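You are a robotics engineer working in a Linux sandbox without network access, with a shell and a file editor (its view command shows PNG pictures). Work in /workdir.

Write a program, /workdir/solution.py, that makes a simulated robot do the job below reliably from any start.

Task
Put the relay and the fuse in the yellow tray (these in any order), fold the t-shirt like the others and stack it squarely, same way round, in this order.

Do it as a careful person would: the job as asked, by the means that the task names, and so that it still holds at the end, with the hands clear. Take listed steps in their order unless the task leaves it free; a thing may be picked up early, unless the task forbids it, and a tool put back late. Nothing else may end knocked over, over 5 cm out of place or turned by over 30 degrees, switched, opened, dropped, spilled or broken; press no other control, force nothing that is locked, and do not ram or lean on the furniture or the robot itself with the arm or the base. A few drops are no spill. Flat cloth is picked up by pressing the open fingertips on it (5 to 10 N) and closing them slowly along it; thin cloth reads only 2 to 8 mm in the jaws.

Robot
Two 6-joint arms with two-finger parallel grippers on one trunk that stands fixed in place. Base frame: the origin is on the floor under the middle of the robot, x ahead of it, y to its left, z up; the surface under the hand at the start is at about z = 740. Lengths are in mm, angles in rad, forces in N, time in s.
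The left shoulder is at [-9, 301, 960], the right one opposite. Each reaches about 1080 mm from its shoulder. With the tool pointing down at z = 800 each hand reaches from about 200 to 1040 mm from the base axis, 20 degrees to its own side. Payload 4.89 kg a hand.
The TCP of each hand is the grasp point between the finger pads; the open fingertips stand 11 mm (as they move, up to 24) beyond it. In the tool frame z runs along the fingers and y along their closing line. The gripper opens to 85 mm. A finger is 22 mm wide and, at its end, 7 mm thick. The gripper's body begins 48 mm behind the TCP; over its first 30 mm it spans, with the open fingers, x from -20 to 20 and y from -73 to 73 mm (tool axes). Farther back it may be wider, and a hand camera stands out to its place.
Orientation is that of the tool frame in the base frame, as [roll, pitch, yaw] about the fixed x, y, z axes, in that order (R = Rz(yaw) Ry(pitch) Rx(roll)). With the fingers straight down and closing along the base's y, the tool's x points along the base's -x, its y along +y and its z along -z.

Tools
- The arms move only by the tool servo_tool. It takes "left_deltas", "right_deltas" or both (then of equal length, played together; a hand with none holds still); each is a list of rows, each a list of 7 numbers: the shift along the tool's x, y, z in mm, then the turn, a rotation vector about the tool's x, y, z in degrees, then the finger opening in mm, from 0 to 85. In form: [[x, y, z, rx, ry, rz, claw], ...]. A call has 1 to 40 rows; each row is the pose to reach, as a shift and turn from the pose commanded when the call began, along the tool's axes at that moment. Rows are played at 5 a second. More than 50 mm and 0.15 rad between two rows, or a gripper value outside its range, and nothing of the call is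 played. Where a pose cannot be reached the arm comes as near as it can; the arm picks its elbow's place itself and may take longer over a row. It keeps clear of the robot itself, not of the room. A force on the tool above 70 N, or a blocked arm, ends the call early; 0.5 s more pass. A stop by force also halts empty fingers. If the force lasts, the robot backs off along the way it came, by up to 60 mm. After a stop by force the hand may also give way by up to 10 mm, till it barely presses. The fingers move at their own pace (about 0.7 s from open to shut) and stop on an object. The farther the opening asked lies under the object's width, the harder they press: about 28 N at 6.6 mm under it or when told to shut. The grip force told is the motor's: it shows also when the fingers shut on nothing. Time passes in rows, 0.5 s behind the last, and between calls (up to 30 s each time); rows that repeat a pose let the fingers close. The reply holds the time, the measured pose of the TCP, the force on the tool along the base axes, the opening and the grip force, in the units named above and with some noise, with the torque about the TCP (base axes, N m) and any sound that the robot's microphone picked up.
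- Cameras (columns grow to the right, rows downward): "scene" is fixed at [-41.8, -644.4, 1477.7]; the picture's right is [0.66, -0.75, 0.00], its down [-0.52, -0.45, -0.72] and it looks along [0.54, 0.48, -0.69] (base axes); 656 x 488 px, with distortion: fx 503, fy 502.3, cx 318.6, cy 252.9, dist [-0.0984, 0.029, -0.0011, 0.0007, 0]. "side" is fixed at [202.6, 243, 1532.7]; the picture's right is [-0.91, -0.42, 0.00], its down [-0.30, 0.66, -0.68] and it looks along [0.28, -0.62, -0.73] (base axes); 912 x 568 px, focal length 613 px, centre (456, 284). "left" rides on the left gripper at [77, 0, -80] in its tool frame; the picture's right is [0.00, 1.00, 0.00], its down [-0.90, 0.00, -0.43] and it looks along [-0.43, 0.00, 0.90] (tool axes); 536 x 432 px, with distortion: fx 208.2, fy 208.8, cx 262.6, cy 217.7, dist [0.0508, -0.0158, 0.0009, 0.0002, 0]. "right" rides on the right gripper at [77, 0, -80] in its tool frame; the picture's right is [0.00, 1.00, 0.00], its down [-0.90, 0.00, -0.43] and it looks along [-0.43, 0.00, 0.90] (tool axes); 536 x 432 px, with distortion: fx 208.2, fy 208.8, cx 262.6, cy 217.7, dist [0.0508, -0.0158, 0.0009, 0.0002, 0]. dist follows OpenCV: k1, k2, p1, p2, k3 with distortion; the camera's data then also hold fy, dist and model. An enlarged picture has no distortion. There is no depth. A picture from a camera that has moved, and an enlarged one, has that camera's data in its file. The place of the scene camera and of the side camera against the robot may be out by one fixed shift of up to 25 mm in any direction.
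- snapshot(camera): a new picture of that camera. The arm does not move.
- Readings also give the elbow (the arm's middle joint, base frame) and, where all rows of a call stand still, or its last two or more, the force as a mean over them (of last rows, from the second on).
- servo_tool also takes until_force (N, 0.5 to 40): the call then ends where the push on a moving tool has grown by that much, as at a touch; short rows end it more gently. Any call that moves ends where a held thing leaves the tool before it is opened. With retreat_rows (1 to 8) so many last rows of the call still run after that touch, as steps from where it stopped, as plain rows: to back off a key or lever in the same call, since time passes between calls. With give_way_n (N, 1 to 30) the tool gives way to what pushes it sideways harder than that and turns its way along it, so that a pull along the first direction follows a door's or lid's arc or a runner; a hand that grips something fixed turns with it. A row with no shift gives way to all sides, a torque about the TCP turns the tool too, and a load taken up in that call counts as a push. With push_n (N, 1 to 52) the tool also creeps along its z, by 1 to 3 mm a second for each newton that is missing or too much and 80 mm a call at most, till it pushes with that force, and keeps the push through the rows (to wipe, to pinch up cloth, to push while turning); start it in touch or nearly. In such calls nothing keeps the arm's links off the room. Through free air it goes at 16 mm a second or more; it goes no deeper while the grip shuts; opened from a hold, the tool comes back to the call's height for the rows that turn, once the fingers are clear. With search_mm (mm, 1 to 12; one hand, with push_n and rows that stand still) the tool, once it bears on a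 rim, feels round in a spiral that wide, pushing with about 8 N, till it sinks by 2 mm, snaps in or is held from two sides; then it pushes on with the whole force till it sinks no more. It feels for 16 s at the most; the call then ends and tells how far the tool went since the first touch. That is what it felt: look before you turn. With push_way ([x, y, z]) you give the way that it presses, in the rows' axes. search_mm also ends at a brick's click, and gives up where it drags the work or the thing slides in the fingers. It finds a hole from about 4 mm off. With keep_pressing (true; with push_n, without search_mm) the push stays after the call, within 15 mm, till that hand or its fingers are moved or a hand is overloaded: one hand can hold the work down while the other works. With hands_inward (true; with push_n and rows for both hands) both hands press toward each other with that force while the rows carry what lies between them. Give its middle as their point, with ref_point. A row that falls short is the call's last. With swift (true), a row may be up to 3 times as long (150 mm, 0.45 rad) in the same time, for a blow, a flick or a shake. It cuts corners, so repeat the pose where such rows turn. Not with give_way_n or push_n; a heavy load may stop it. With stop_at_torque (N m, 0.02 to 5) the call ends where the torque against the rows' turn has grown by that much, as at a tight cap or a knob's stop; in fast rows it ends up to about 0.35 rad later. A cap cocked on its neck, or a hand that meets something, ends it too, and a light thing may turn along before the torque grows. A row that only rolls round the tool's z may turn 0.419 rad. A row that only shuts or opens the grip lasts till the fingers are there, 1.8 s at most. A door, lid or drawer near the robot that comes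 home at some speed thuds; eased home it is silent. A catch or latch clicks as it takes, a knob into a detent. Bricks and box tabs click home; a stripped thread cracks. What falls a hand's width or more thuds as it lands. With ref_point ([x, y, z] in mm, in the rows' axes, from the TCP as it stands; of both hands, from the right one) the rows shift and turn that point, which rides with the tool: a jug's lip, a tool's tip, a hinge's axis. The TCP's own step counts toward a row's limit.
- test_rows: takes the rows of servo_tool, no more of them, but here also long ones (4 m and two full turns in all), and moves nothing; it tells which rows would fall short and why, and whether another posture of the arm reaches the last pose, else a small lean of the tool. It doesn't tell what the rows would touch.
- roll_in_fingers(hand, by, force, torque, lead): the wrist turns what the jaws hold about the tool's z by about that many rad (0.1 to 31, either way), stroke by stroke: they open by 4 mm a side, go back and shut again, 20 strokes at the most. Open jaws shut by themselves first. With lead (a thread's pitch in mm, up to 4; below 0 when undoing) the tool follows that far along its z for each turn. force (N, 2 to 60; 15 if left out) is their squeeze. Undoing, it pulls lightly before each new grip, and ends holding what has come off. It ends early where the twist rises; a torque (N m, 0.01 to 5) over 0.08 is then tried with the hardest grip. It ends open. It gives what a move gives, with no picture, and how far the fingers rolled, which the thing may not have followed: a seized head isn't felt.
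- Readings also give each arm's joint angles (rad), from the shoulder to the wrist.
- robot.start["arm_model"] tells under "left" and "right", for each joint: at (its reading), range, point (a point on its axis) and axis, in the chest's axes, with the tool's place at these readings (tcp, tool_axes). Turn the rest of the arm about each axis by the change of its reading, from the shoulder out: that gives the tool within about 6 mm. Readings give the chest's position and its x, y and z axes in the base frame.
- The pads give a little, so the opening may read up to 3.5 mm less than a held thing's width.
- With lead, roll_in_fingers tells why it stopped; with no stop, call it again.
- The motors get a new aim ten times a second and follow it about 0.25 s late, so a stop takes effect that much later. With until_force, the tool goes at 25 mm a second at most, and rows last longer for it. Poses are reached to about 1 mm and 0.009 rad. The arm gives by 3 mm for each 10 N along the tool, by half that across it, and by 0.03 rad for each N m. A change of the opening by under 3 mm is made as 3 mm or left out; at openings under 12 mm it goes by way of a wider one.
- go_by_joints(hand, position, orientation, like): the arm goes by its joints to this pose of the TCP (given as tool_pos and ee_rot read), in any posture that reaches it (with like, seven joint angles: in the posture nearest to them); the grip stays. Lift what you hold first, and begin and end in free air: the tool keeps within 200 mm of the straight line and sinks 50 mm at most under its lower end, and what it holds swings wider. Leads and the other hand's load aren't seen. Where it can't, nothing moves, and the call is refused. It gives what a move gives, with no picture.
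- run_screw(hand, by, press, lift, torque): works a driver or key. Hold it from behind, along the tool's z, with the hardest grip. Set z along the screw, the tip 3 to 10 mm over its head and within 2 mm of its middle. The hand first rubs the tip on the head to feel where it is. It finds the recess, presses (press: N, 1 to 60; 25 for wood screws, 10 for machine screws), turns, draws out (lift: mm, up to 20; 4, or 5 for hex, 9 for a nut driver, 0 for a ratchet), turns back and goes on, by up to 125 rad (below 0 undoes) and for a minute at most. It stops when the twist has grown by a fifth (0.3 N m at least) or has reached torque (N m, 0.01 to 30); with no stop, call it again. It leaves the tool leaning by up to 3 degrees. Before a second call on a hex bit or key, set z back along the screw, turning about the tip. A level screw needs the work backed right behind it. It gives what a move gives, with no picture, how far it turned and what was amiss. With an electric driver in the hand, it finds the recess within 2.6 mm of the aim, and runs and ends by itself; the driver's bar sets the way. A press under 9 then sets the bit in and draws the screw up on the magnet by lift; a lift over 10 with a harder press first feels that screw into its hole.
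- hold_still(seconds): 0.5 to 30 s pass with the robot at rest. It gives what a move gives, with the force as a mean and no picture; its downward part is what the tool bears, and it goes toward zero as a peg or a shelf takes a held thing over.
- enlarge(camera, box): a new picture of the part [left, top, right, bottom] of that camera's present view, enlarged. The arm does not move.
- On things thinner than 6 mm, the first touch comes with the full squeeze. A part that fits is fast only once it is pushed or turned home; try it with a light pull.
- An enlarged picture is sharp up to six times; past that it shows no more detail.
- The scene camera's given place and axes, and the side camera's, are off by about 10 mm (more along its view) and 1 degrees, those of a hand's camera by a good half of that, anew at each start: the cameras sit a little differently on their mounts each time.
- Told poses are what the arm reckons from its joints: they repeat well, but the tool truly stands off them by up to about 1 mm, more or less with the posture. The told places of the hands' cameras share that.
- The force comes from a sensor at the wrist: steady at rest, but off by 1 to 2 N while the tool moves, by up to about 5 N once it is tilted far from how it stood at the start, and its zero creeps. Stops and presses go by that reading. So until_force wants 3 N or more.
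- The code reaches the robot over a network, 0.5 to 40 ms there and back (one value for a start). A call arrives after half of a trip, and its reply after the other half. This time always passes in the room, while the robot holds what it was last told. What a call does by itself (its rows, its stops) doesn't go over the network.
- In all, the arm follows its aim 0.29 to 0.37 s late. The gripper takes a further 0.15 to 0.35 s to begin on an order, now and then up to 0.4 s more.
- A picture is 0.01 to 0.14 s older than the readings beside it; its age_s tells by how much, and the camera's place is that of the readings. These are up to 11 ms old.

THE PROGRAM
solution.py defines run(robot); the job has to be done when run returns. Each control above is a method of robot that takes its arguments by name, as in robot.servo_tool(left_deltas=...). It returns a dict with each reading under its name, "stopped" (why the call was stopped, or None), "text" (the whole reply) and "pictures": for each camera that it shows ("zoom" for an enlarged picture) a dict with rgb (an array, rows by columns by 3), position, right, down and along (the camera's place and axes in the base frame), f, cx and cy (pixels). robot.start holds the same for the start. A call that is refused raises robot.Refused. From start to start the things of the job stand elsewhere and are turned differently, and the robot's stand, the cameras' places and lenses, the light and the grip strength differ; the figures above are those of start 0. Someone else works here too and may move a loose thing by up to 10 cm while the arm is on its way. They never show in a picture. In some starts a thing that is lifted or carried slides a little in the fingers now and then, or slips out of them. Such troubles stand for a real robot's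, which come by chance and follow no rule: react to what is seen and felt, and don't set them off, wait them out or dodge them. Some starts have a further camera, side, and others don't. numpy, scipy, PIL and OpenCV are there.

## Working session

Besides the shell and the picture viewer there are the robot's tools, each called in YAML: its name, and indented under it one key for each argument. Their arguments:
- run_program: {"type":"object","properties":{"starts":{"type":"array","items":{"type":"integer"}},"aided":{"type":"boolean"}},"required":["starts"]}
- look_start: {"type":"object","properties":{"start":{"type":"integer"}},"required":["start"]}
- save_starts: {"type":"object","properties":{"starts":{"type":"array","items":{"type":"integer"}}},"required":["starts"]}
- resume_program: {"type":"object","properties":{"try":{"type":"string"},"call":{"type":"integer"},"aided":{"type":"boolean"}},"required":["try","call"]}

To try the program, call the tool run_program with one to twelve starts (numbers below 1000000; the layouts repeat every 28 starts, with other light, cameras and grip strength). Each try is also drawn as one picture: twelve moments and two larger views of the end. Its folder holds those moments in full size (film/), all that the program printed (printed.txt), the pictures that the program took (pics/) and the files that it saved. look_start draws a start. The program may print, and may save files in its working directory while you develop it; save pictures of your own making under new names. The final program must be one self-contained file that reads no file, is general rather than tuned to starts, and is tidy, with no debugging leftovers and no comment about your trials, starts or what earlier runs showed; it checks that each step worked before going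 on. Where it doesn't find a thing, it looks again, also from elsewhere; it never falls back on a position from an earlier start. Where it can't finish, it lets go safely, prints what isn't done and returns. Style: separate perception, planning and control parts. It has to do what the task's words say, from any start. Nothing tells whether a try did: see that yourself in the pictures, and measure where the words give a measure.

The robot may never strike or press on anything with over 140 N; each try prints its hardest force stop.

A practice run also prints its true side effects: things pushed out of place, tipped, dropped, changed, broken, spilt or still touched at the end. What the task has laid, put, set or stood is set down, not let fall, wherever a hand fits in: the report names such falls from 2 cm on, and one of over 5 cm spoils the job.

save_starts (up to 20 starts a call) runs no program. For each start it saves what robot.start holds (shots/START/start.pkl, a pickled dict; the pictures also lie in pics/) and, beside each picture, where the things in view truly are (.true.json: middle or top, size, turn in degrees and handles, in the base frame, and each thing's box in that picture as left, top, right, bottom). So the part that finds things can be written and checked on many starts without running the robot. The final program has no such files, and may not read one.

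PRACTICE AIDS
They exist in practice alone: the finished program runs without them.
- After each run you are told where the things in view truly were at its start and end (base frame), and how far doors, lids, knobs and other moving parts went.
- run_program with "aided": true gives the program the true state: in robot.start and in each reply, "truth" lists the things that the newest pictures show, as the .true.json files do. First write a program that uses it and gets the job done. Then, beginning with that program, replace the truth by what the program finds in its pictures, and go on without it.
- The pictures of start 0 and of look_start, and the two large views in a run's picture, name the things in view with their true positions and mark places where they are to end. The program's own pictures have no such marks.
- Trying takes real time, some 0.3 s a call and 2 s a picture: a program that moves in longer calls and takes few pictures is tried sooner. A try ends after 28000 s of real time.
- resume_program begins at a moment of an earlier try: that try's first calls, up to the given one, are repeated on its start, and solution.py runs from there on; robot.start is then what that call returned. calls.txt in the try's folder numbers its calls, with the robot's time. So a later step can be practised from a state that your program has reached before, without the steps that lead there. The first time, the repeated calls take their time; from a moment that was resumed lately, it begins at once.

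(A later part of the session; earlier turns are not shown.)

```bash
cd /workdir && cat src/a_head.py src/d_plan.py src/d2_plan.py
```

```text
"""Puts the relay and the fuse in the tray, then folds the T-shirt and stacks it on the pile."""
import itertools
from collections import namedtuple
from contextlib import suppress

import cv2
import numpy as np
from scipy import ndimage
from scipy.optimize import minimize
from scipy.spatial.transform import Rotation

# Lengths are in mm, angles in degrees, forces in N, all in the base frame.
TABLE = 740.0
PILE_TOP = TABLE + 39
PACKET = (372.0, 286.0)
HANDS = ('left', 'right')
SIDE = {'left': 1, 'right': -1}
OTHER = {'left': 'right', 'right': 'left'}
UP = np.array([0.0, 0.0, 1.0])
norm = np.linalg.norm


class Trouble(Exception):
    """A step did not work out."""


def vec(*values):
    return np.array(values, float)


def unit(v):
    return v / np.maximum(norm(v, axis=-1, keepdims=True), 1e-9)


def way(angle):
    """Level unit vector at an angle from the x axis."""
    return vec(np.cos(np.radians(angle)), np.sin(np.radians(angle)))


def angle_of(v):
    return np.degrees(np.arctan2(v[..., 1], v[..., 0]))


def wrap(angle, period=360.0):
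    return (angle + period / 2) % period - period / 2


def across(v):
    """A level vector turned a quarter turn to the left."""
    return vec(-v[1], v[0])


def at(xy, z):
    return vec(xy[0], xy[1], z)



# ======================================================================================
# Planning: where the hands go
# ======================================================================================
CAMERA = vec(77, 0, -80)
CAMERA_AXES = np.array([[0, 1, 0], [-0.903, 0, -0.43], [-0.43, 0, 0.903]])


def camera_pose(arm, xy, z, yaw=0.0, lean=0.0, gap=85.0):
    """The pose that puts a hand's camera at a place; it then looks along yaw, 25 degrees more than lean from down."""
    p = pose(xy, z, yaw, gap, lean * way(yaw))
    p[:3] -= tool_axes(p[None])[0] @ CAMERA
    return p


def lookout(arm, xy, distance, yaw=0.0):
    """The pose in reach from which a hand's camera looks most steeply at a spot on the table."""
    for slant in range(10, 70, 4):
        eye = xy - distance * np.sin(np.radians(slant)) * way(yaw)
        p = camera_pose(arm, eye, TABLE + distance * np.cos(np.radians(slant)), yaw, slant - 14.0)
        if p[0] < 330 or arm.stretch(p[:3], p[LEAN]) < arm.FARTHEST - 10:
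            break
    return p


def overlook(arm, points, z, wall):
    """The pose from which a hand's camera sees these points best, past its fingers; and how good that is."""
    centre = points.mean(0)
    heading = arm.heading(centre)
    turn, lean, back, height = (a.ravel() for a in np.meshgrid(
        (-90, -45, 0, 45, 90), np.arange(-30, 31, 10), np.arange(-60, 301, 60), (380, 450, 520, 600)))
    eyes = np.c_[centre - np.outer(back, way(heading)), z + height]
    poses = np.c_[eyes, heading + turn, np.outer(lean, way(heading)), np.full(len(turn), 85.0)]
    axes = tool_axes(poses)
    poses[:, :3] -= axes @ CAMERA
    seen = (np.c_[points, np.full(len(points), z)] - eyes[:, None]) @ axes @ CAMERA_AXES.T
    x, y = np.moveaxis(seen[..., :2] / np.maximum(seen[..., 2:], 1), -1, 0)
    hidden = np.maximum(np.max([abs(x) - 1.15, y - 0.19, -0.97 - y], 0).max(1), 0)
    room, links = arm.shape(poses)
    score = -900 * hidden - abs(back) / 4 - height / 10 - abs(turn) / 5 - abs(lean) / 4
    score -= 1000 * ((room < 12) | (wall_room(links, wall) < 10) | (arm.stretch(poses[:, :3], poses[:, LEAN]) < arm.NEAREST))
    return score.max(), poses[np.argmax(score)]


def nearest_yaw(arm, xy, closing, prefer=0.0):
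    """The yaw that closes the fingers along a direction, nearest to the preferred turn of the wrist."""
    middle = arm.heading(xy) + prefer
    return middle + wrap(closing - 90 - middle, 180)


def part_grasp(arm, part, square, neighbours):
    """A grasp across a small part that keeps the fingers away from what stands near it."""
    options = []
    for turn in (0, 90) if square else range(0, 180, 15):
        closing = part.angle + 90 + turn
        span = part.width if turn == 0 or not square else part.length
        p = pose(part.centre, TABLE + 27, nearest_yaw(arm, part.centre, closing), min(85, span + 26))
        fingers = part.centre + np.outer([-1.4, -1, 1, 1.4], way(closing)) * (p[GAP] / 2 + 5)
        free = min([n.outside(fingers).min() for n in neighbours] + [30])
        options.append((free - abs(p[YAW] - arm.heading(p)) / 20 - span / 2, p))
    return max(options, key=lambda o: o[0])[1]


def plane(z):
    """Level points from complex numbers."""
    return np.stack([z.real, z.imag], -1)


class Pushes:
    """The pushes that slide the pile: open fingers bear on an edge; off its middle they turn the pile too."""
    GYRATION = 140.0

    def __init__(self, arm, mat, room):
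        self.arm, self.mat, self.room = arm, mat, room
        side, share = (a.ravel() for a in np.meshgrid(np.arange(4), np.linspace(-1, 1, 7)))
        depth, half = vec(*PACKET)[side % 2] / 2, vec(*PACKET)[1 - side % 2] / 2 - 60
        travel = np.arange(0.0, 346, 15)
        self.normal = 1j ** side
        self.contact = self.normal * (depth + 11 + 1j * share * half)
        self.turn = np.outer(share * half / self.GYRATION ** 2, travel)
        self.shift = -self.normal[:, None] * travel * np.exp(0.5j * self.turn) * np.sinc(self.turn / 2 / np.pi)
        box = Patch(vec(0, 0), 0.0, *PACKET).corners()
        self.border = np.vstack([box, along_outline(box, 62.0)[0]]) @ (1, 1j)

    def leeway(self, centres, angles):
        """How far the pile is from what it must not touch, and from tipping off the table."""
        room = self.room(plane(centres[..., None] + np.exp(1j * angles)[..., None] * self.border)).min(-1)
        near, right = self.mat.corners().min(0)
        return np.min([room - 18, centres.real - near - 65, centres.imag - right - 30], 0)

    def expand(self, centres, angles, least):
        """The pile's poses along every push from these, and which of them can be had."""
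        frames = np.exp(1j * angles)[:, None, None]
        centres, angles = centres[:, None, None] + frames * self.shift, angles[:, None, None] + self.turn
        hands = centres + np.exp(1j * angles) * self.contact[:, None]
        hands[..., :1] += 30 * frames * self.normal[:, None]
        fingers = hands[..., None] + (1j * np.exp(1j * angles) * self.normal[:, None])[..., None] * vec(-50, 0, 50)
        out = abs(hands - complex(*self.arm.base[:2]))
        good = (self.leeway(centres, angles) > least) & (self.room(plane(fingers)).min(-1) > 22) & (out > 362) & (out < 915)
        return centres, angles, np.logical_and.accumulate(good, -1) & (np.arange(good.shape[-1]) > 0)

    def best(self, pile, strain):
        """The first of the pushes that lower a strain most, as (push, steps); None if none pays."""
        centres, angles = np.array([complex(*pile.centre)]), np.radians([pile.angle])
        least = min(0.0, self.leeway(centres, angles)[0] - 5)
        spent, firsts, best = np.zeros(1), None, (strain(centres, angles)[0], None)
        for _ in range(4):
            centres, angles, good = self.expand(centres, angles, least)
            if not good.any():
                break
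            origin, push, steps = np.nonzero(good)
            centres, angles, spent = centres[good], angles[good], spent[origin] + 7 + steps / 4
            firsts = np.c_[push, steps] if firsts is None else firsts[origin]
            cost = spent + strain(centres, angles)
            order = np.argsort(cost)[:30000]
            if cost[order[0]] < best[0]:
                best = cost[order[0]], firsts[order[0]]
            cells = np.round(np.c_[plane(centres[order]) / 45, angles[order] / 0.25])
            keep = order[np.sort(np.unique(cells, axis=0, return_index=True)[1])[:260]]
            centres, angles, spent, firsts = centres[keep], angles[keep], spent[keep], firsts[keep]
        return best[1]

    def course(self, pile, push, steps):
        """The hand's poses before, along and after a push, and where the pile should then be."""
        frame, turns = np.exp(1j * np.radians(pile.angle)), self.turn[push, :steps + 1]
        centres = complex(*pile.centre) + frame * self.shift[push, :steps + 1]
        spots = plane(centres + frame * np.exp(1j * turns) * self.contact[push])
        normals = plane(frame * np.exp(1j * turns) * self.normal[push])
        spots = np.vstack([spots[0] + 30 * normals[0], spots, spots[-1] + 20 * normals[-1]])
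        yaws = angle_of(-normals[0]) + np.degrees(np.r_[0, turns, turns[-1]])
        spin = (yaws - self.arm.heading(spots))[len(yaws) // 2]
        yaws += wrap(spin, 360 if abs(wrap(spin)) < 112 else 180) - spin
        return [pose(xy, TABLE + 17, yaw, 85) for xy, yaw in zip(spots, yaws)], \
            pile._replace(centre=plane(centres[-1]), angle=pile.angle + np.degrees(turns[-1]))


# ======================================================================================
# Planning: handling the shirt
# ======================================================================================
HANG = TABLE + 810
TIP = 24.0
# A line of cloth that two hands hold: its middle, its direction, the fingertips' height and their lean.
Bar = namedtuple('Bar', 'middle angle z lean', defaults=[(0.0, 0.0)])


def pinch_pose(arm, xy, closing, gap, floor, wall, prefer=None):
    """The most upright pose with both open fingertips on a spot, closing along an angle if the arm can."""
    wanted = nearest_yaw(arm, xy, closing, -35.0 * arm.side if prefer is None else prefer)
    options = [(yaw, lean) for yaw in np.linspace(wanted, arm.heading(xy), 7) for lean in range(-38, 39, 2)]
    poses = np.array([pose(xy - fingertip(gap) * way(lean)[1] * way(yaw),
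                           floor + 2 + vec(fingertip(gap), 11) @ abs(way(lean)), yaw, gap, lean * way(yaw))
                      for yaw, lean in options])
    length, (room, links) = arm.stretch(poses[:, :3], poses[:, LEAN]), arm.shape(poses)
    good = (length < arm.FARTHEST - 3) & (length > arm.NEAREST + 3) & (room > 0) & (wall_room(links, wall) > 0)
    cost = np.where(good, [abs(lean) + 0.35 * abs(yaw - wanted) for yaw, lean in options], np.inf)
    return poses[np.argmin(cost)] if good.any() else None


def tip_offset(lean):
    """From the TCP to the tips of the shut fingers."""
    tilt = np.radians(norm(lean, axis=-1, keepdims=True))
    return TIP * np.concatenate([unit(lean) * np.sin(tilt), -np.cos(tilt)], -1)


def bar_of(held):
    """The line from the first hand's fingertips to the second's, and its length."""
    a, b = (p[:3] + tip_offset(p[LEAN]) for p in held.values())
    return Bar((a + b)[:2] / 2, angle_of(b - a), (a + b)[2] / 2), norm((b - a)[:2])


def carried(arms, held, course):
    """Waypoints by which two hands take the line between them along a course."""
    start, length = bar_of(held)
    legs = {}
    for (hand, p), end in zip(held.items(), (-0.5, 0.5)):
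        poses = np.array([pose(bar.middle + end * length * way(bar.angle), bar.z + TIP,
                               p[YAW] + wrap(bar.angle - start.angle), 0, bar.lean) for bar in course])
        poses[:, :3] -= tip_offset(arms[hand].leaned(poses)[:, LEAN]) + TIP * UP
        legs[hand] = list(poses)
    return legs


def lifted(start, top):
    """The course from a line on the table up to one in the air: straight up at first, then over."""
    turn, rise = wrap(top.angle - start.angle), top.z - start.z
    return [Bar(start.middle + k * (top.middle - start.middle), start.angle + k * turn, start.z + rise * h)
            for k, h in ((0, 0.1), (0.05, 0.4), (0.3, 0.75), (0.65, 0.97), (1, 1))]


def draped(end, ahead, profile, tilt):
    """The course that lays down what hangs from a line; the profile is (distance before the end, height above it)."""
    last = len(profile) - 1
    return [Bar(end.middle - before * ahead, end.angle, end.z + height, -tilt * ahead * max(0, 1 - (last - i) / 2))
            for i, (before, height) in enumerate(profile)]


class Lane:
    """The free part of the mat between the tray and the pile, and how the arms reach it."""

    def __init__(self, arms, near, wall, tray, pile):
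        self.arms, self.near, self.wall, self.tray, self.pile = arms, near, wall, tray, pile
        self.left, self.right = tray.corners()[:, 1].min(), pile.corners()[:, 1].max() + 10

    def middle(self, right_room, left_room):
        """The y nearest to the robot's middle that leaves so much room to the pile and to the tray."""
        return min(max(-70.0, self.right + right_room), self.left - left_room)

    def floor(self, xy):
        return PILE_TOP if self.pile.outside(xy) < 70 else TABLE

    def pinch(self, hand, xy, closing, gap, floor=TABLE, prefer=None):
        return pinch_pose(self.arms[hand], xy, closing, gap, floor, self.wall, prefer)

    def reach(self, ys, z, lean):
        """The least and the greatest x at which the hands reach their y's at a height, leaning so far at most."""
        xs = np.arange(150.0, self.wall - 55, 10)
        good = np.ones(len(xs), bool)
        for hand, y in ys.items():
            arm = self.arms[hand]
            poses = np.array([pose((x, y), z, 0, 0) for x in xs])
            poses[:, YAW] = arm.heading(poses)
            poses = arm.leaned(poses)
            good &= (arm.shape(poses)[0] > 5) & (norm(poses[:, LEAN], axis=1) <= lean)
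        if not good.any():
            raise Trouble('the hands do not both reach the free part of the mat')
        return xs[good].min(), xs[good].max()

    def within_reach(self, bar, length):
        """A line along y, moved along x as far as the hands need it."""
        ys = {h: bar.middle[1] + SIDE[h] * length / 2 for h in HANDS}
        return bar._replace(middle=vec(np.clip(bar.middle[0], *self.reach(ys, bar.z + TIP, 60)), bar.middle[1]))

    def hold(self, points, closing, gap, floor, plan):
        """How two hands best pinch two spots and take them along the course that a plan makes of their line."""
        options = []
        for order in (HANDS, HANDS[::-1]):
            choices = [[self.pinch(h, xy, closing, gap, floor, prefer) for prefer in (-88, 88)] for h, xy in zip(order, points)]
            for pair in itertools.product(*([p for p in c if p is not None] for c in choices)):
                held = dict(zip(order, pair))
                legs = carried(self.arms, held, plan(*bar_of(held)))
                paths = densify(self.arms, {h: [shifted(p, 100), p] + legs[h] for h, p in held.items()}, 45.0)
                room = spare_room(self.arms, paths, self.wall)
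                effort = sum(norm(p[-1, LEAN]) + norm(held[h][LEAN]) + abs(p[:, YAW] - self.arms[h].heading(p)).max() / 12
                             for h, p in paths.items())
                options.append((3 * min(room, 30) - effort, room, held))
        return max(options, key=lambda o: o[0], default=(-np.inf, -np.inf, None))

    def trail(self, hand):
        """Where the low end of the shirt comes down from a hand, and where that hand goes to draw it out."""
        arm, other = self.arms[hand], self.arms[OTHER[hand]]
        spots = Chart((self.near + 95, self.right + 50), (self.near + 480, self.left - 50), 25.0).xy.reshape(-1, 2)
        aloft = arm.shape(arm.leaned(np.array([pose(xy, HANG, arm.heading(xy), 0) for xy in spots])))[0]
        taken = norm(spots - other.base[:2], axis=1)
        options = []
        for turn in range(-40, 81, 20):
            ends = spots + 330 * way(arm.side * (90 + turn))
            line = np.linspace(spots, ends, 5)
            free = np.min([self.tray.outside(line).min(0) - 110, self.pile.outside(line).min(0) - 60,
                           line[3, :, 0] - self.near - 80, self.wall - 170 - ends[:, 0], 4 * (aloft - 2),
                           taken - 400, 900 - taken, norm(ends - arm.base[:2], axis=1) - 330], 0)
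            score = np.minimum(free, 30) - abs(turn) / 4 - norm((spots + ends) / 2 - (560, -60), axis=1) / 25
            options.append((score.max(), spots[np.argmax(score)], ends[np.argmax(score)]))
        return max(options, key=lambda o: o[0])[1:]

    def side_course(self, start, length, sense, room):
        """Hangs the shirt from one side and lays it flat, away from the robot (sense 1) or toward it (-1)."""
        y = self.middle(355, 352) + 315 - length / 2
        ys = {h: y + SIDE[h] * length / 2 for h in HANDS}
        low, high = self.reach(ys, TABLE + 35, 30)
        if sense > 0:
            ends = np.arange(self.near + 455, max(self.near + 456, min(self.wall - 90, 850)), 10)
            free = room(np.stack(np.meshgrid(ends, y + np.linspace(-400, 300, 15)), -1)).min(0) > 45
            x = min(high, ends[max(0, np.logical_and.accumulate(free).sum() - 1)])
        else:
            x = max(low, self.near + 25)
        profile = [(575, 565), (430, 400), (300, 265), (160, 125), (62, 42), (0, 0)]
        course = [self.within_reach(bar, length) for bar in draped(Bar(vec(x, y), 90.0, TABLE + 12), vec(sense, 0), profile, 0)]
        return lifted(start, course[0]) + course[1:]

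    def tuck_course(self, start, short):
        """Lifts the flat shirt by a line across it and lays it down over its hem, which points toward the tray."""
        y = min(self.left - 25, start.middle[1] + 330) - short
        profile = V.get('tuck', [(345, 315), (270, 235), (170, 135), (70, 45), (0, 0)])
        course = draped(Bar(vec(start.middle[0], y), 0.0, TABLE + 16), vec(0, 1), profile, 20)
        return lifted(start, course[0]) + course[1:]

    def stack_course(self, start, offset):
        """Hangs the shirt from a side fold and lays it on the pile there and back, so that both sides go under."""
        pile = self.pile
        end = Bar(pile.point(offset, V.get('edge', -128)), pile.angle + 180, PILE_TOP + 26)
        profile = V.get('stack', [(40, 520), (55, 470), (270, 262), (165, 150), (100, 75), (45, 28), (0, 0)])
        course = draped(end, -way(pile.angle + 90), profile, V.get('tilt', 30))
        return lifted(start, course[0]) + course[1:]

    def stack_strain(self, centres, angles):
        """How hard it is for the hands to lay the shirt on a pile at these poses."""
        frames = np.exp(1j * angles)
        left, right = (complex(*self.arms[h].base[:2]) for h in HANDS)
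        far = np.maximum(abs(centres + frames * (-160 + 142j) - left), abs(centres + frames * (-160 - 128j) - left) + 15)
        near = abs(centres + frames * (95 - 128j) - right)
        overhang = self.near - centres.real + abs(frames.real) * PACKET[0] / 2 + abs(frames.imag) * PACKET[1] / 2
        askew = abs(wrap(np.degrees(angles) + 85))
        return sum(weight * np.maximum(0, excess) for weight, excess in (
            (0.4, far - 930), (2, far - 1015), (1, 390 - near), (0.35, overhang), (2.5, askew - 20)))
```

```bash
cd /workdir && cat src/g_shirt.py
```

```text
class Handling:
    """The moves that cloth takes: pinching, hanging, laying, carrying and letting go."""

    def __init__(self, bench):
        self.bench, self.hands, self.arms = bench, bench.hands, bench.arms

    @property
    def lane(self):
        return Lane(self.arms, self.bench.near - 15, self.hands.wall, self.bench.tray, self.bench.pile)

    def holds(self, hand):
        return self.hands.pose[hand][GAP] < 5 and self.hands.gap(hand) > 1.0

    def to(self, hand, xy, z, yaw=None, lean=(0.0, 0.0)):
        now = self.hands.pose[hand]
        return pose(xy, z, now[YAW] if yaw is None else yaw, now[GAP], lean)

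    def press(self, spots, thickness):
        """Sets open fingertips on cloth of about that thickness, with some 7 N."""
        hands, rise = self.hands, max(0.0, thickness - 4)
        self.bench.travel({h: [shifted(p, rise + 105), shifted(p, rise + 32)] for h, p in spots.items()}, 880)
        zero = {h: hands.force(h)[2] for h in spots}
        hands.run({h: [shifted(p, rise + dz) for dz in (15, 3, 0)] for h, p in spots.items()})
        for _ in range(8):
            load = {h: hands.force(h)[2] - zero[h] for h in spots}
            steps = {h: -5.0 if f < 1.5 else 0.3 * (f - 8) for h, f in load.items()
                     if f > 18 or (f < 4.2 and hands.pose[h][2] > spots[h][2] - 3.5)}
            if not steps:
                return
            hands.run({h: [shifted(hands.pose[h], max(dz, spots[h][2] - 4 - hands.pose[h][2]))] for h, dz in steps.items()})

    def shut(self, towards, slowly=False):
        """Closes fingers along the cloth; the finger on the given side of each hand stays where it is."""
        rows = {}
        for hand, toward in towards.items():
            p = self.hands.pose[hand]
            axis = way(p[YAW] + 90)
            drift = axis * np.sign(axis @ toward + 1e-6) * p[GAP] / 2 * (not slowly)
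            rows[hand] = [shifted(p, fingertip(p[GAP] * (1 - k)) - fingertip(p[GAP]), p[GAP] * (1 - k), p[:2] + k * drift)
                          for k in np.linspace(0, 1, 5 if slowly else 7)[1:]]
            rows[hand] += [shifted(rows[hand][-1], 0.2 * k) for k in (1, 2, 3)]
        self.hands.run(rows)

    def pinch(self, spots, towards, thickness=4.0):
        """Pinches cloth up from the table; a hand that comes up empty tries once more, farther in."""
        if any(p is None for p in spots.values()):
            raise Trouble('the cloth is out of reach')
        self.press(spots, thickness)
        self.shut(towards, V.get('slow', False))
        empty = [h for h in spots if not self.holds(h)]
        if empty:
            self.hands.move({h: [shifted(self.hands.pose[h], 35), shifted(spots[h], 40)] for h in empty}, speed=200)
            self.press({h: shifted(spots[h], xy=spots[h][:2] + 10 * unit(towards[h])) for h in empty}, thickness)
            self.shut({h: towards[h] for h in empty}, slowly=True)
        if not all(self.holds(h) for h in spots):
            raise Trouble('the fingers caught no cloth')

    def pinch_one(self, xy, closing, toward, gap=45.0, thickness=4.0, goal=None, among=HANDS):
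        """Pinches a spot with the hand that is better at it and at the goal. Returns that hand."""
        def effort(hand):
            poses = [self.lane.pinch(hand, spot, closing, gap) for spot in (xy, xy if goal is None else goal)]
            if any(p is None for p in poses):
                return np.inf
            return sum(norm(p[LEAN]) + abs(norm(p[:2] - self.arms[hand].base[:2]) - 620) / 30 for p in poses)

        hand = min(among, key=effort)
        self.pinch({hand: self.lane.pinch(hand, xy, closing, gap)}, {hand: toward}, thickness)
        return hand

    def pinch_pair(self, held, inward, thickness=4.0):
        """Pinches two spots at once; the cloth between them and inward of them stays as it lies. Returns the hands' poses."""
        if held is None:
            raise Trouble('the cloth is out of reach')
        self.pinch(held, {h: 0.6 * unit(held[OTHER[h]][:2] - p[:2]) + inward for h, p in held.items()}, thickness)
        return {h: self.hands.pose[h].copy() for h in held}

    def lay(self, held, course, speed, name):
        """Takes the line between the hands up a course, lets the cloth come to rest, lays it down and lets go."""
        hands, legs = self.hands, carried(self.arms, held, course)
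        if hands.room(legs) < -12:
            raise Trouble('the arms have no room to lay the shirt down')
        hands.move({h: w[:5] for h, w in legs.items()}, speed=420)
        hands.wait(0.5)
        note(name + ' hung', 'scene', 'side')
        if not all(self.holds(h) for h in HANDS):
            raise Trouble('the shirt slipped from the fingers')
        hands.move({h: w[5:] for h, w in legs.items()}, speed=speed)
        note(name + ' laid', 'scene')
        self.let_go(HANDS, 28)

    def let_go(self, which, gap=40.0):
        """Opens the fingers and draws them back."""
        rows = {}
        for hand in which:
            p = self.hands.pose[hand]
            back = -tip_offset(p[LEAN])[:2] / TIP
            away = [shifted(p, dz, gap, p[:2] + back * min(dz, 45)) for dz in (15, 45, 85)]
            rows[hand] = [shifted(p, 0.2 * k, gap) for k in (1, 2, 3)] + list(self.arms[hand].leaned(np.array(away)))
        self.hands.run(rows)

    def lay_end(self, hand, low):
        """Hangs the shirt from a hand and draws its lowest end out on the mat, toward the other hand."""
        other, (tip, end) = OTHER[hand], self.lane.trail(hand)
        now, course = self.hands.pose, unit(end - tip)
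        watch = camera_pose(self.arms[other], vec(max(420, tip[0] - 50), tip[1] - SIDE[hand] * 350), 1230, 75.0 * SIDE[hand], 20)
        legs = {hand: [self.to(hand, now[hand][:2], max(1000, now[hand][2])), self.to(hand, tip, HANG)],
                other: [shifted(now[other], max(0, 950 - now[other][2]), 85), watch]}
        together = self.hands.room(legs) > 10
        self.hands.move(*[legs] if together else [{other: legs[other]}, {hand: legs[hand]}], speed=600)
        note('hung', 'side')
        self.hands.move(({hand: [self.to(hand, tip + 40 * course, low + 290), self.to(hand, end, low, lean=-25 * course)]}, 350))
        return course

    def take_end(self, hand, course):
        """Pinches the end that trails on the mat from the other hand."""
        hands, holder = self.hands, OTHER[hand]
        for _ in range(3):
            if not self.holds(holder):
                raise Trouble('the shirt slipped from the fingers')
            plumb = hands.pose[holder][:2]
            sheet = Sheet([hands.look(hand)], self.bench.mat, self.bench.pile)
            out = sheet.points - plumb
            spot, inward = sheet.tip(np.where(out @ course < 0, norm(out, axis=1), 0))
            note('end', 'scene', sheet=sheet, marks=[spot])
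            grasp = self.lane.pinch(hand, spot, angle_of(inward) + 90, 50)
            if norm(spot - plumb) > 170 and grasp is not None and hands.room({hand: [shifted(grasp, 100), grasp]}) > -5:
                return self.pinch({hand: grasp}, {hand: inward})
            hands.move({holder: [shifted(hands.pose[holder], -65, xy=plumb + 70 * course)]}, speed=250)
        raise Trouble('no end of the shirt lies free')

    def hand_over(self, giver):
        """Lifts the shirt with both hands; then one lets go."""
        now = self.hands.pose
        middle = (now['left'][:2] + now['right'][:2]) / 2
        self.hands.move({h: [self.to(h, middle + (0, SIDE[h] * 150), 1300)] for h in HANDS}, speed=500)
        self.hands.run({giver: [shifted(now[giver], 2.5 * k, 85) for k in range(1, 5)]})

    def drape(self, ys, start, end, length, speed=380.0):
        """Lays what hangs from both hands down toward the robot and lets go; what is too long goes into a pleat."""
        course, slack = [(start - 18, length - 12)], length - (start - end)
        if slack > 50:
            course += [(end + 45, slack + 45), (end + 45 + slack / 2, slack / 2 + 50), (end + 30, 48)]
        else:
            course += [((start + end) / 2, 0.5 * length + 12), (end + 55, 60)]
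        self.hands.move({h: [self.to(h, (x, y), TABLE + 24 + z) for x, z in course[:-1]]
                         + [self.to(h, (x, y), self.lane.floor(vec(end, y)) + 24 + z) for x, z in (course[-1], (end, 11))]
                         for h, y in ys.items()}, speed=speed)
        note('draped', 'scene')
        self.let_go(HANDS)

    def spread(self):
        """Stretches the shirt between the hands and lays it down."""
        hands, lane = self.hands, self.lane
        y = lane.middle(385, 360)
        ends = {h: y + SIDE[h] * 325 for h in HANDS}
        start = min(lane.near + 600, lane.reach({h: y + SIDE[h] * 270 for h in HANDS}, 1255, 75)[1])
        shoulders = lane.reach({h: y + SIDE[h] * 150 for h in HANDS}, 765, 26)[1]
        end = max(lane.reach(ends, 780, 28)[0], min(lane.near + 70, start - 490, shoulders - 420))
        yaws = {h: np.clip(hands.pose[h][YAW], *sorted((-95 * SIDE[h], 10 * SIDE[h]))) for h in HANDS}
        hands.move({h: [self.to(h, (start, y + SIDE[h] * 270), 1255, yaws[h])] for h in HANDS}, speed=500)
        hands.play({h: np.linspace(hands.pose[h], shifted(hands.pose[h], xy=(start, ends[h])), 14)[1:] for h in HANDS}, until_force=4)
        if not all(self.holds(h) for h in HANDS):
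            raise Trouble('the shirt slipped from the fingers')
        note('stretched', 'side')
        self.drape({h: hands.pose[h][1] for h in HANDS}, start, end, 440)

    def set_down(self):
        """Lays whatever the hands hold on the mat and opens them."""
        hands, lane = self.hands, self.lane
        holders = sorted((h for h in HANDS if self.holds(h)), key=lambda h: -hands.pose[h][2])
        keeper = holders[0] if holders and hands.pose[holders[0]][2] > TABLE + 110 else None
        free = [h for h in HANDS if h != keeper and hands.pose[h][GAP] < 30]
        if free:
            with suppress(Trouble):
                hands.grip(free, 50)
        if keeper:
            spot = vec(lane.near + 230, lane.middle(230, 250))
            with suppress(Trouble):
                self.bench.travel({keeper: [self.to(keeper, spot, max(1100, hands.pose[keeper][2]))]})
            with suppress(Trouble):
                hands.move({keeper: [self.to(keeper, spot + (0, SIDE[keeper] * 60), TABLE + 70)]}, speed=350)
            with suppress(Trouble):
                hands.grip([keeper], 50)


class Shirt(Handling):
    """Unfolds the shirt, folds it like those on the pile and stacks it."""

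    def __init__(self, bench, pile):
        super().__init__(bench)
        self.pile, self.views = pile, []

    def look(self, x=None, y=None, distance=620.0, level=TABLE + 5):
        lane = self.lane
        x, y = lane.near + 360 if x is None else x, (lane.left + lane.right) / 2 if y is None else y
        self.bench.travel({h: [lookout(self.arms[h], vec(x, y + SIDE[h] * 170), distance)] for h in HANDS}, 880)
        self.views = [self.hands.look(h) for h in HANDS]
        return Sheet(self.views, self.bench.mat, self.bench.pile, level)

    def take_anywhere(self, sheet):
        """Takes a heap by its top, or else a spread shirt by a tip. Returns the hand that holds it."""
        hands = self.hands
        if sheet.area < 95000:
            top = Sheet(self.views, self.bench.mat, self.bench.pile, TABLE + 70).points.mean(0)
            hand = 'left' if norm(top - self.arms['left'].base[:2]) < 1035 else 'right'
            for z in (TABLE + 100, TABLE + 62):
                p = pose(top, z, self.arms[hand].heading(top), 60)
                self.bench.travel({hand: [shifted(p, 110)]}, 880, [({hand: [p]}, 200)])
                hands.grip([hand], 0)
                if self.holds(hand):
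                    return hand
        return self.take_tip(sheet, norm(sheet.points - sheet.points.mean(0), axis=1))

    def take_tip(self, sheet, measure, among=HANDS):
        """Pinches the tip in reach at which a measure is greatest. Returns the hand that holds it."""
        distance = np.min([abs(norm(sheet.points - self.arms[h].base[:2], axis=1) - 640) for h in among], 0)
        usable = (distance < 380) & (self.bench.pile.outside(sheet.points) > 75) & (self.bench.tray.outside(sheet.points) > 25)
        spot, inward = sheet.tip(np.where(usable, measure, -np.inf))
        note('tip', sheet=sheet, marks=[spot])
        return self.pinch_one(spot, angle_of(inward) + 90, inward, 50, among=among)

    def shake_out(self, holder, passes):
        """Takes the lowest point of the hanging shirt so many times, then spreads it between the last two."""
        for left in range(passes, 0, -1):
            course = self.lay_end(holder, 1180 if left == 1 else 1100)
            self.take_end(OTHER[holder], course)
            if left > 1:
                self.hand_over(holder)
                holder = OTHER[holder]
        self.spread()

    def face_up(self, frame):
        hand = min(HANDS, key=lambda h: norm(self.hands.pose[h][:2] - frame.centre))
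        box = Patch(frame.point(70, 0), frame.angle, 240, 300).corners()
        view = self.hands.look_closely(hand, self.views[HANDS.index(hand)], box, TABLE + 5)
        return judge_face(view, frame)

    def lay_flat(self, sheet, frame, face_up):
        """Hangs the shirt by its far side and lays it down on its back."""
        lane, local = self.lane, frame.local(sheet.points)
        corner, _ = sheet.tip(np.where(local[:, 0] > 440, local @ (1, -0.7), -np.inf), 50)
        points = [frame.point(80, -190), corner]
        note('side %.0f' % norm(points[1] - points[0]), sheet=sheet, marks=points, frame=frame)
        if not 470 < norm(points[1] - points[0]) < 640:
            return False

        def plan(start, length):
            return lane.side_course(start, length, 1 if face_up else -1, self.bench.floor)

        _, room, held = lane.hold(points, frame.angle + 90, 44, TABLE, plan)
        if room < -12:
            return False
        held = self.pinch_pair(held, way(frame.angle + 90))
        self.lay(held, plan(*bar_of(held)), 360, 'side')
        return True

    def lies_flat(self, sheet, frame):
        """Whether the shirt lies along the lane with its body at full length and width."""
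        try:
            long, wide = lengths(sheet, frame, (150, 0, -130)), np.array([widths(sheet, frame, a) for a in (370, 560)])
        except Trouble:
            return False
        note('flat? %s %s' % (long, wide.ravel()))
        shown = np.minimum(HALF_WIDTH, frame.centre[0] - self.bench.near)
        return abs(frame.angle - 90) < 20 and abs(long - LENGTH).max() < 45 \
            and abs(wide[:, 0] - shown).max() < 40 and abs(wide[:, 1] + 220).max() < 55

    def unfold(self):
        """Spreads the shirt on its back, its collar to the right. Returns its picture and its collar's frame."""
        sheet, laid, misses = self.look(), 0, 0
        if sheet.area < 95000:
            self.shake_out(self.take_anywhere(sheet), 2)
            sheet = self.look()
        for _ in range(9):
            fit, frame = find_collar(sheet)[0]
            frame = frame._replace(angle=wrap(frame.angle))
            note('collar %.2f %s' % (fit, frame), sheet=sheet, frame=frame)
            right, face_up = way(frame.angle)[1] > 0.25, fit > 0.5 and self.face_up(frame)
            if fit > 0.5 and right and face_up and self.lies_flat(sheet, frame):
                return sheet, refit_collar(sheet, frame)[1]
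            if fit > 0.5 and right and laid < 3 and self.lay_flat(sheet, frame, face_up):
                laid += 1
            elif fit > 0.5 and not right:
                laid = 0
                self.shake_out(self.take_tip(sheet, sheet.points[:, 1], ['right']), 1)
            else:
                laid, misses = 0, misses + 1
                self.shake_out(self.take_tip(sheet, norm(sheet.points - sheet.points.mean(0), axis=1)), 2)
            sheet = self.look()
        raise Trouble('the shirt does not come open')

    def sight_tucked(self, guess):
        """The tucked shirt from above, and its collar's frame."""
        box = Patch(guess.point(180, 20), guess.angle, 460, 600)
        view, _ = self.bench.overlook(box.corners(), TABLE + 8)
        sheet = Sheet([view], self.bench.mat, self.bench.pile, TABLE + 8)
        fit, frame = max((refit_collar(sheet, f) for f in (guess, find_collar(sheet)[0][1])
                          if abs(wrap(f.angle - guess.angle)) < 25), key=lambda f: f[0])
        frame = frame._replace(length=0)
        long = lengths(sheet, frame, (138, 0, -138))
        note('tucked %.2f %s %s' % (fit, frame, long), sheet=sheet, frame=frame)
        return sheet, frame, long

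    def tuck_hem(self, sheet, frame):
        """Folds the lower part of the flat shirt under the upper one. Returns where the collar should then be."""
        lane, fold = self.lane, V.get('fold', 364)
        near, far = widths(sheet, frame, fold) + (-22, 20)
        options = []
        for inset, short in ((0, 0), (0, 45), (35, 0), (35, 45), (70, 45)):
            points = [frame.point(fold, near), frame.point(fold, far + inset)]
            score, room, held = lane.hold(points, frame.angle, 44, TABLE, lambda start, _: lane.tuck_course(start, short))
            options.append((score - inset / 2 - short / 3, room, held, short))
            if score > 35:
                break
        _, room, held, short = max(options, key=lambda o: o[0])
        note('tuck %.0f %s %s' % (room, short, held), sheet=sheet, frame=frame, marks=[p[:2] for p in (held or {}).values()])
        if room < -12:
            raise Trouble('the arms have no room to tuck the hem under')
        held = self.pinch_pair(held, -way(frame.angle))
        start, _ = bar_of(held)
        course = lane.tuck_course(start, short)
        self.lay(held, course, 260, 'tuck')
        a, b = frame.local(start.middle)
        return Patch(course[-1].middle + (b, -a), 90.0, 0, 0)

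    def stack(self, frame, long, floor=TABLE):
        """Hangs the tucked shirt from its near side fold and lays it on the pile."""
        lane, side = self.lane, V.get('line', 140)
        points = [frame.point(V.get('shoulder', 92), side), frame.point(long[0] - 24, side)]

        def plan(start, _):
            return lane.stack_course(start, np.mean(long) / 2 - frame.local(start.middle)[0])

        _, room, held = lane.hold(points, frame.angle + 90, V.get('gap', 44), floor, plan)
        note('stack %.0f %s' % (room, held))
        if room < -12:
            raise Trouble('the arms have no room to lay the shirt on the pile')
        held = self.pinch_pair(held, -way(frame.angle + 90), 8 if floor == TABLE else 16)
        self.lay(held, plan(*bar_of(held)), V.get('speed', 240), 'stack')

    def inspect(self):
        pile = self.bench.pile
        view, hand = self.bench.overlook(pile._replace(length=450, width=370).corners(), PILE_TOP + 14, ['right'])
        close = self.hands.look_closely(hand, view, pile._replace(length=470, width=390).corners(), PILE_TOP + 14)
        sheet = Sheet([view], self.bench.mat._replace(length=1100, width=1500), None, PILE_TOP + 10)
        note('stacked %s' % overhangs(sheet, pile), 'scene', 'side', sheet=sheet, box=pile, level=PILE_TOP + 10, pile=True)

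    def attempt(self):
        bench = self.bench
        self.pile.clear_lane(self.lane.left - 770)
        sheet, frame, long = self.sight_tucked(self.tuck_hem(*self.unfold()))
        if abs(long - PACKET[0]).max() > 45:
            raise Trouble('the hem is not tucked under squarely')
        cloth = ndimage.distance_transform_edt(~sheet.mask).astype('f4') * sheet.step
        strain = self.pile.slide(self.lane.stack_strain, lambda xy: np.minimum(
            bench.floor(xy), np.where(bench.mat.outside(xy) < 20, sheet.read(cloth, xy), 99)))
        note('strain %.0f' % strain)
        _, frame, long = self.sight_tucked(frame)
        self.stack(frame, long)
        self.inspect()
        for again in V.get('again', ()):
            V.update(again)
            self.stack(Patch(bench.pile.point(np.mean(long) / 2, 0), bench.pile.angle + 180, 0, 0), long, PILE_TOP)
            self.inspect()
        self.pile.level = PILE_TOP + 10

    def fold_and_stack(self):
        for _ in range(V.get('attempts', 3)):
            try:
                return self.attempt()
            except Trouble as trouble:
                print('Starting the shirt over: %s.' % trouble)
                note('TROUBLE %s' % trouble, 'scene', trace=True)
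                self.set_down()
        raise Trouble('the shirt is not folded and stacked')
```

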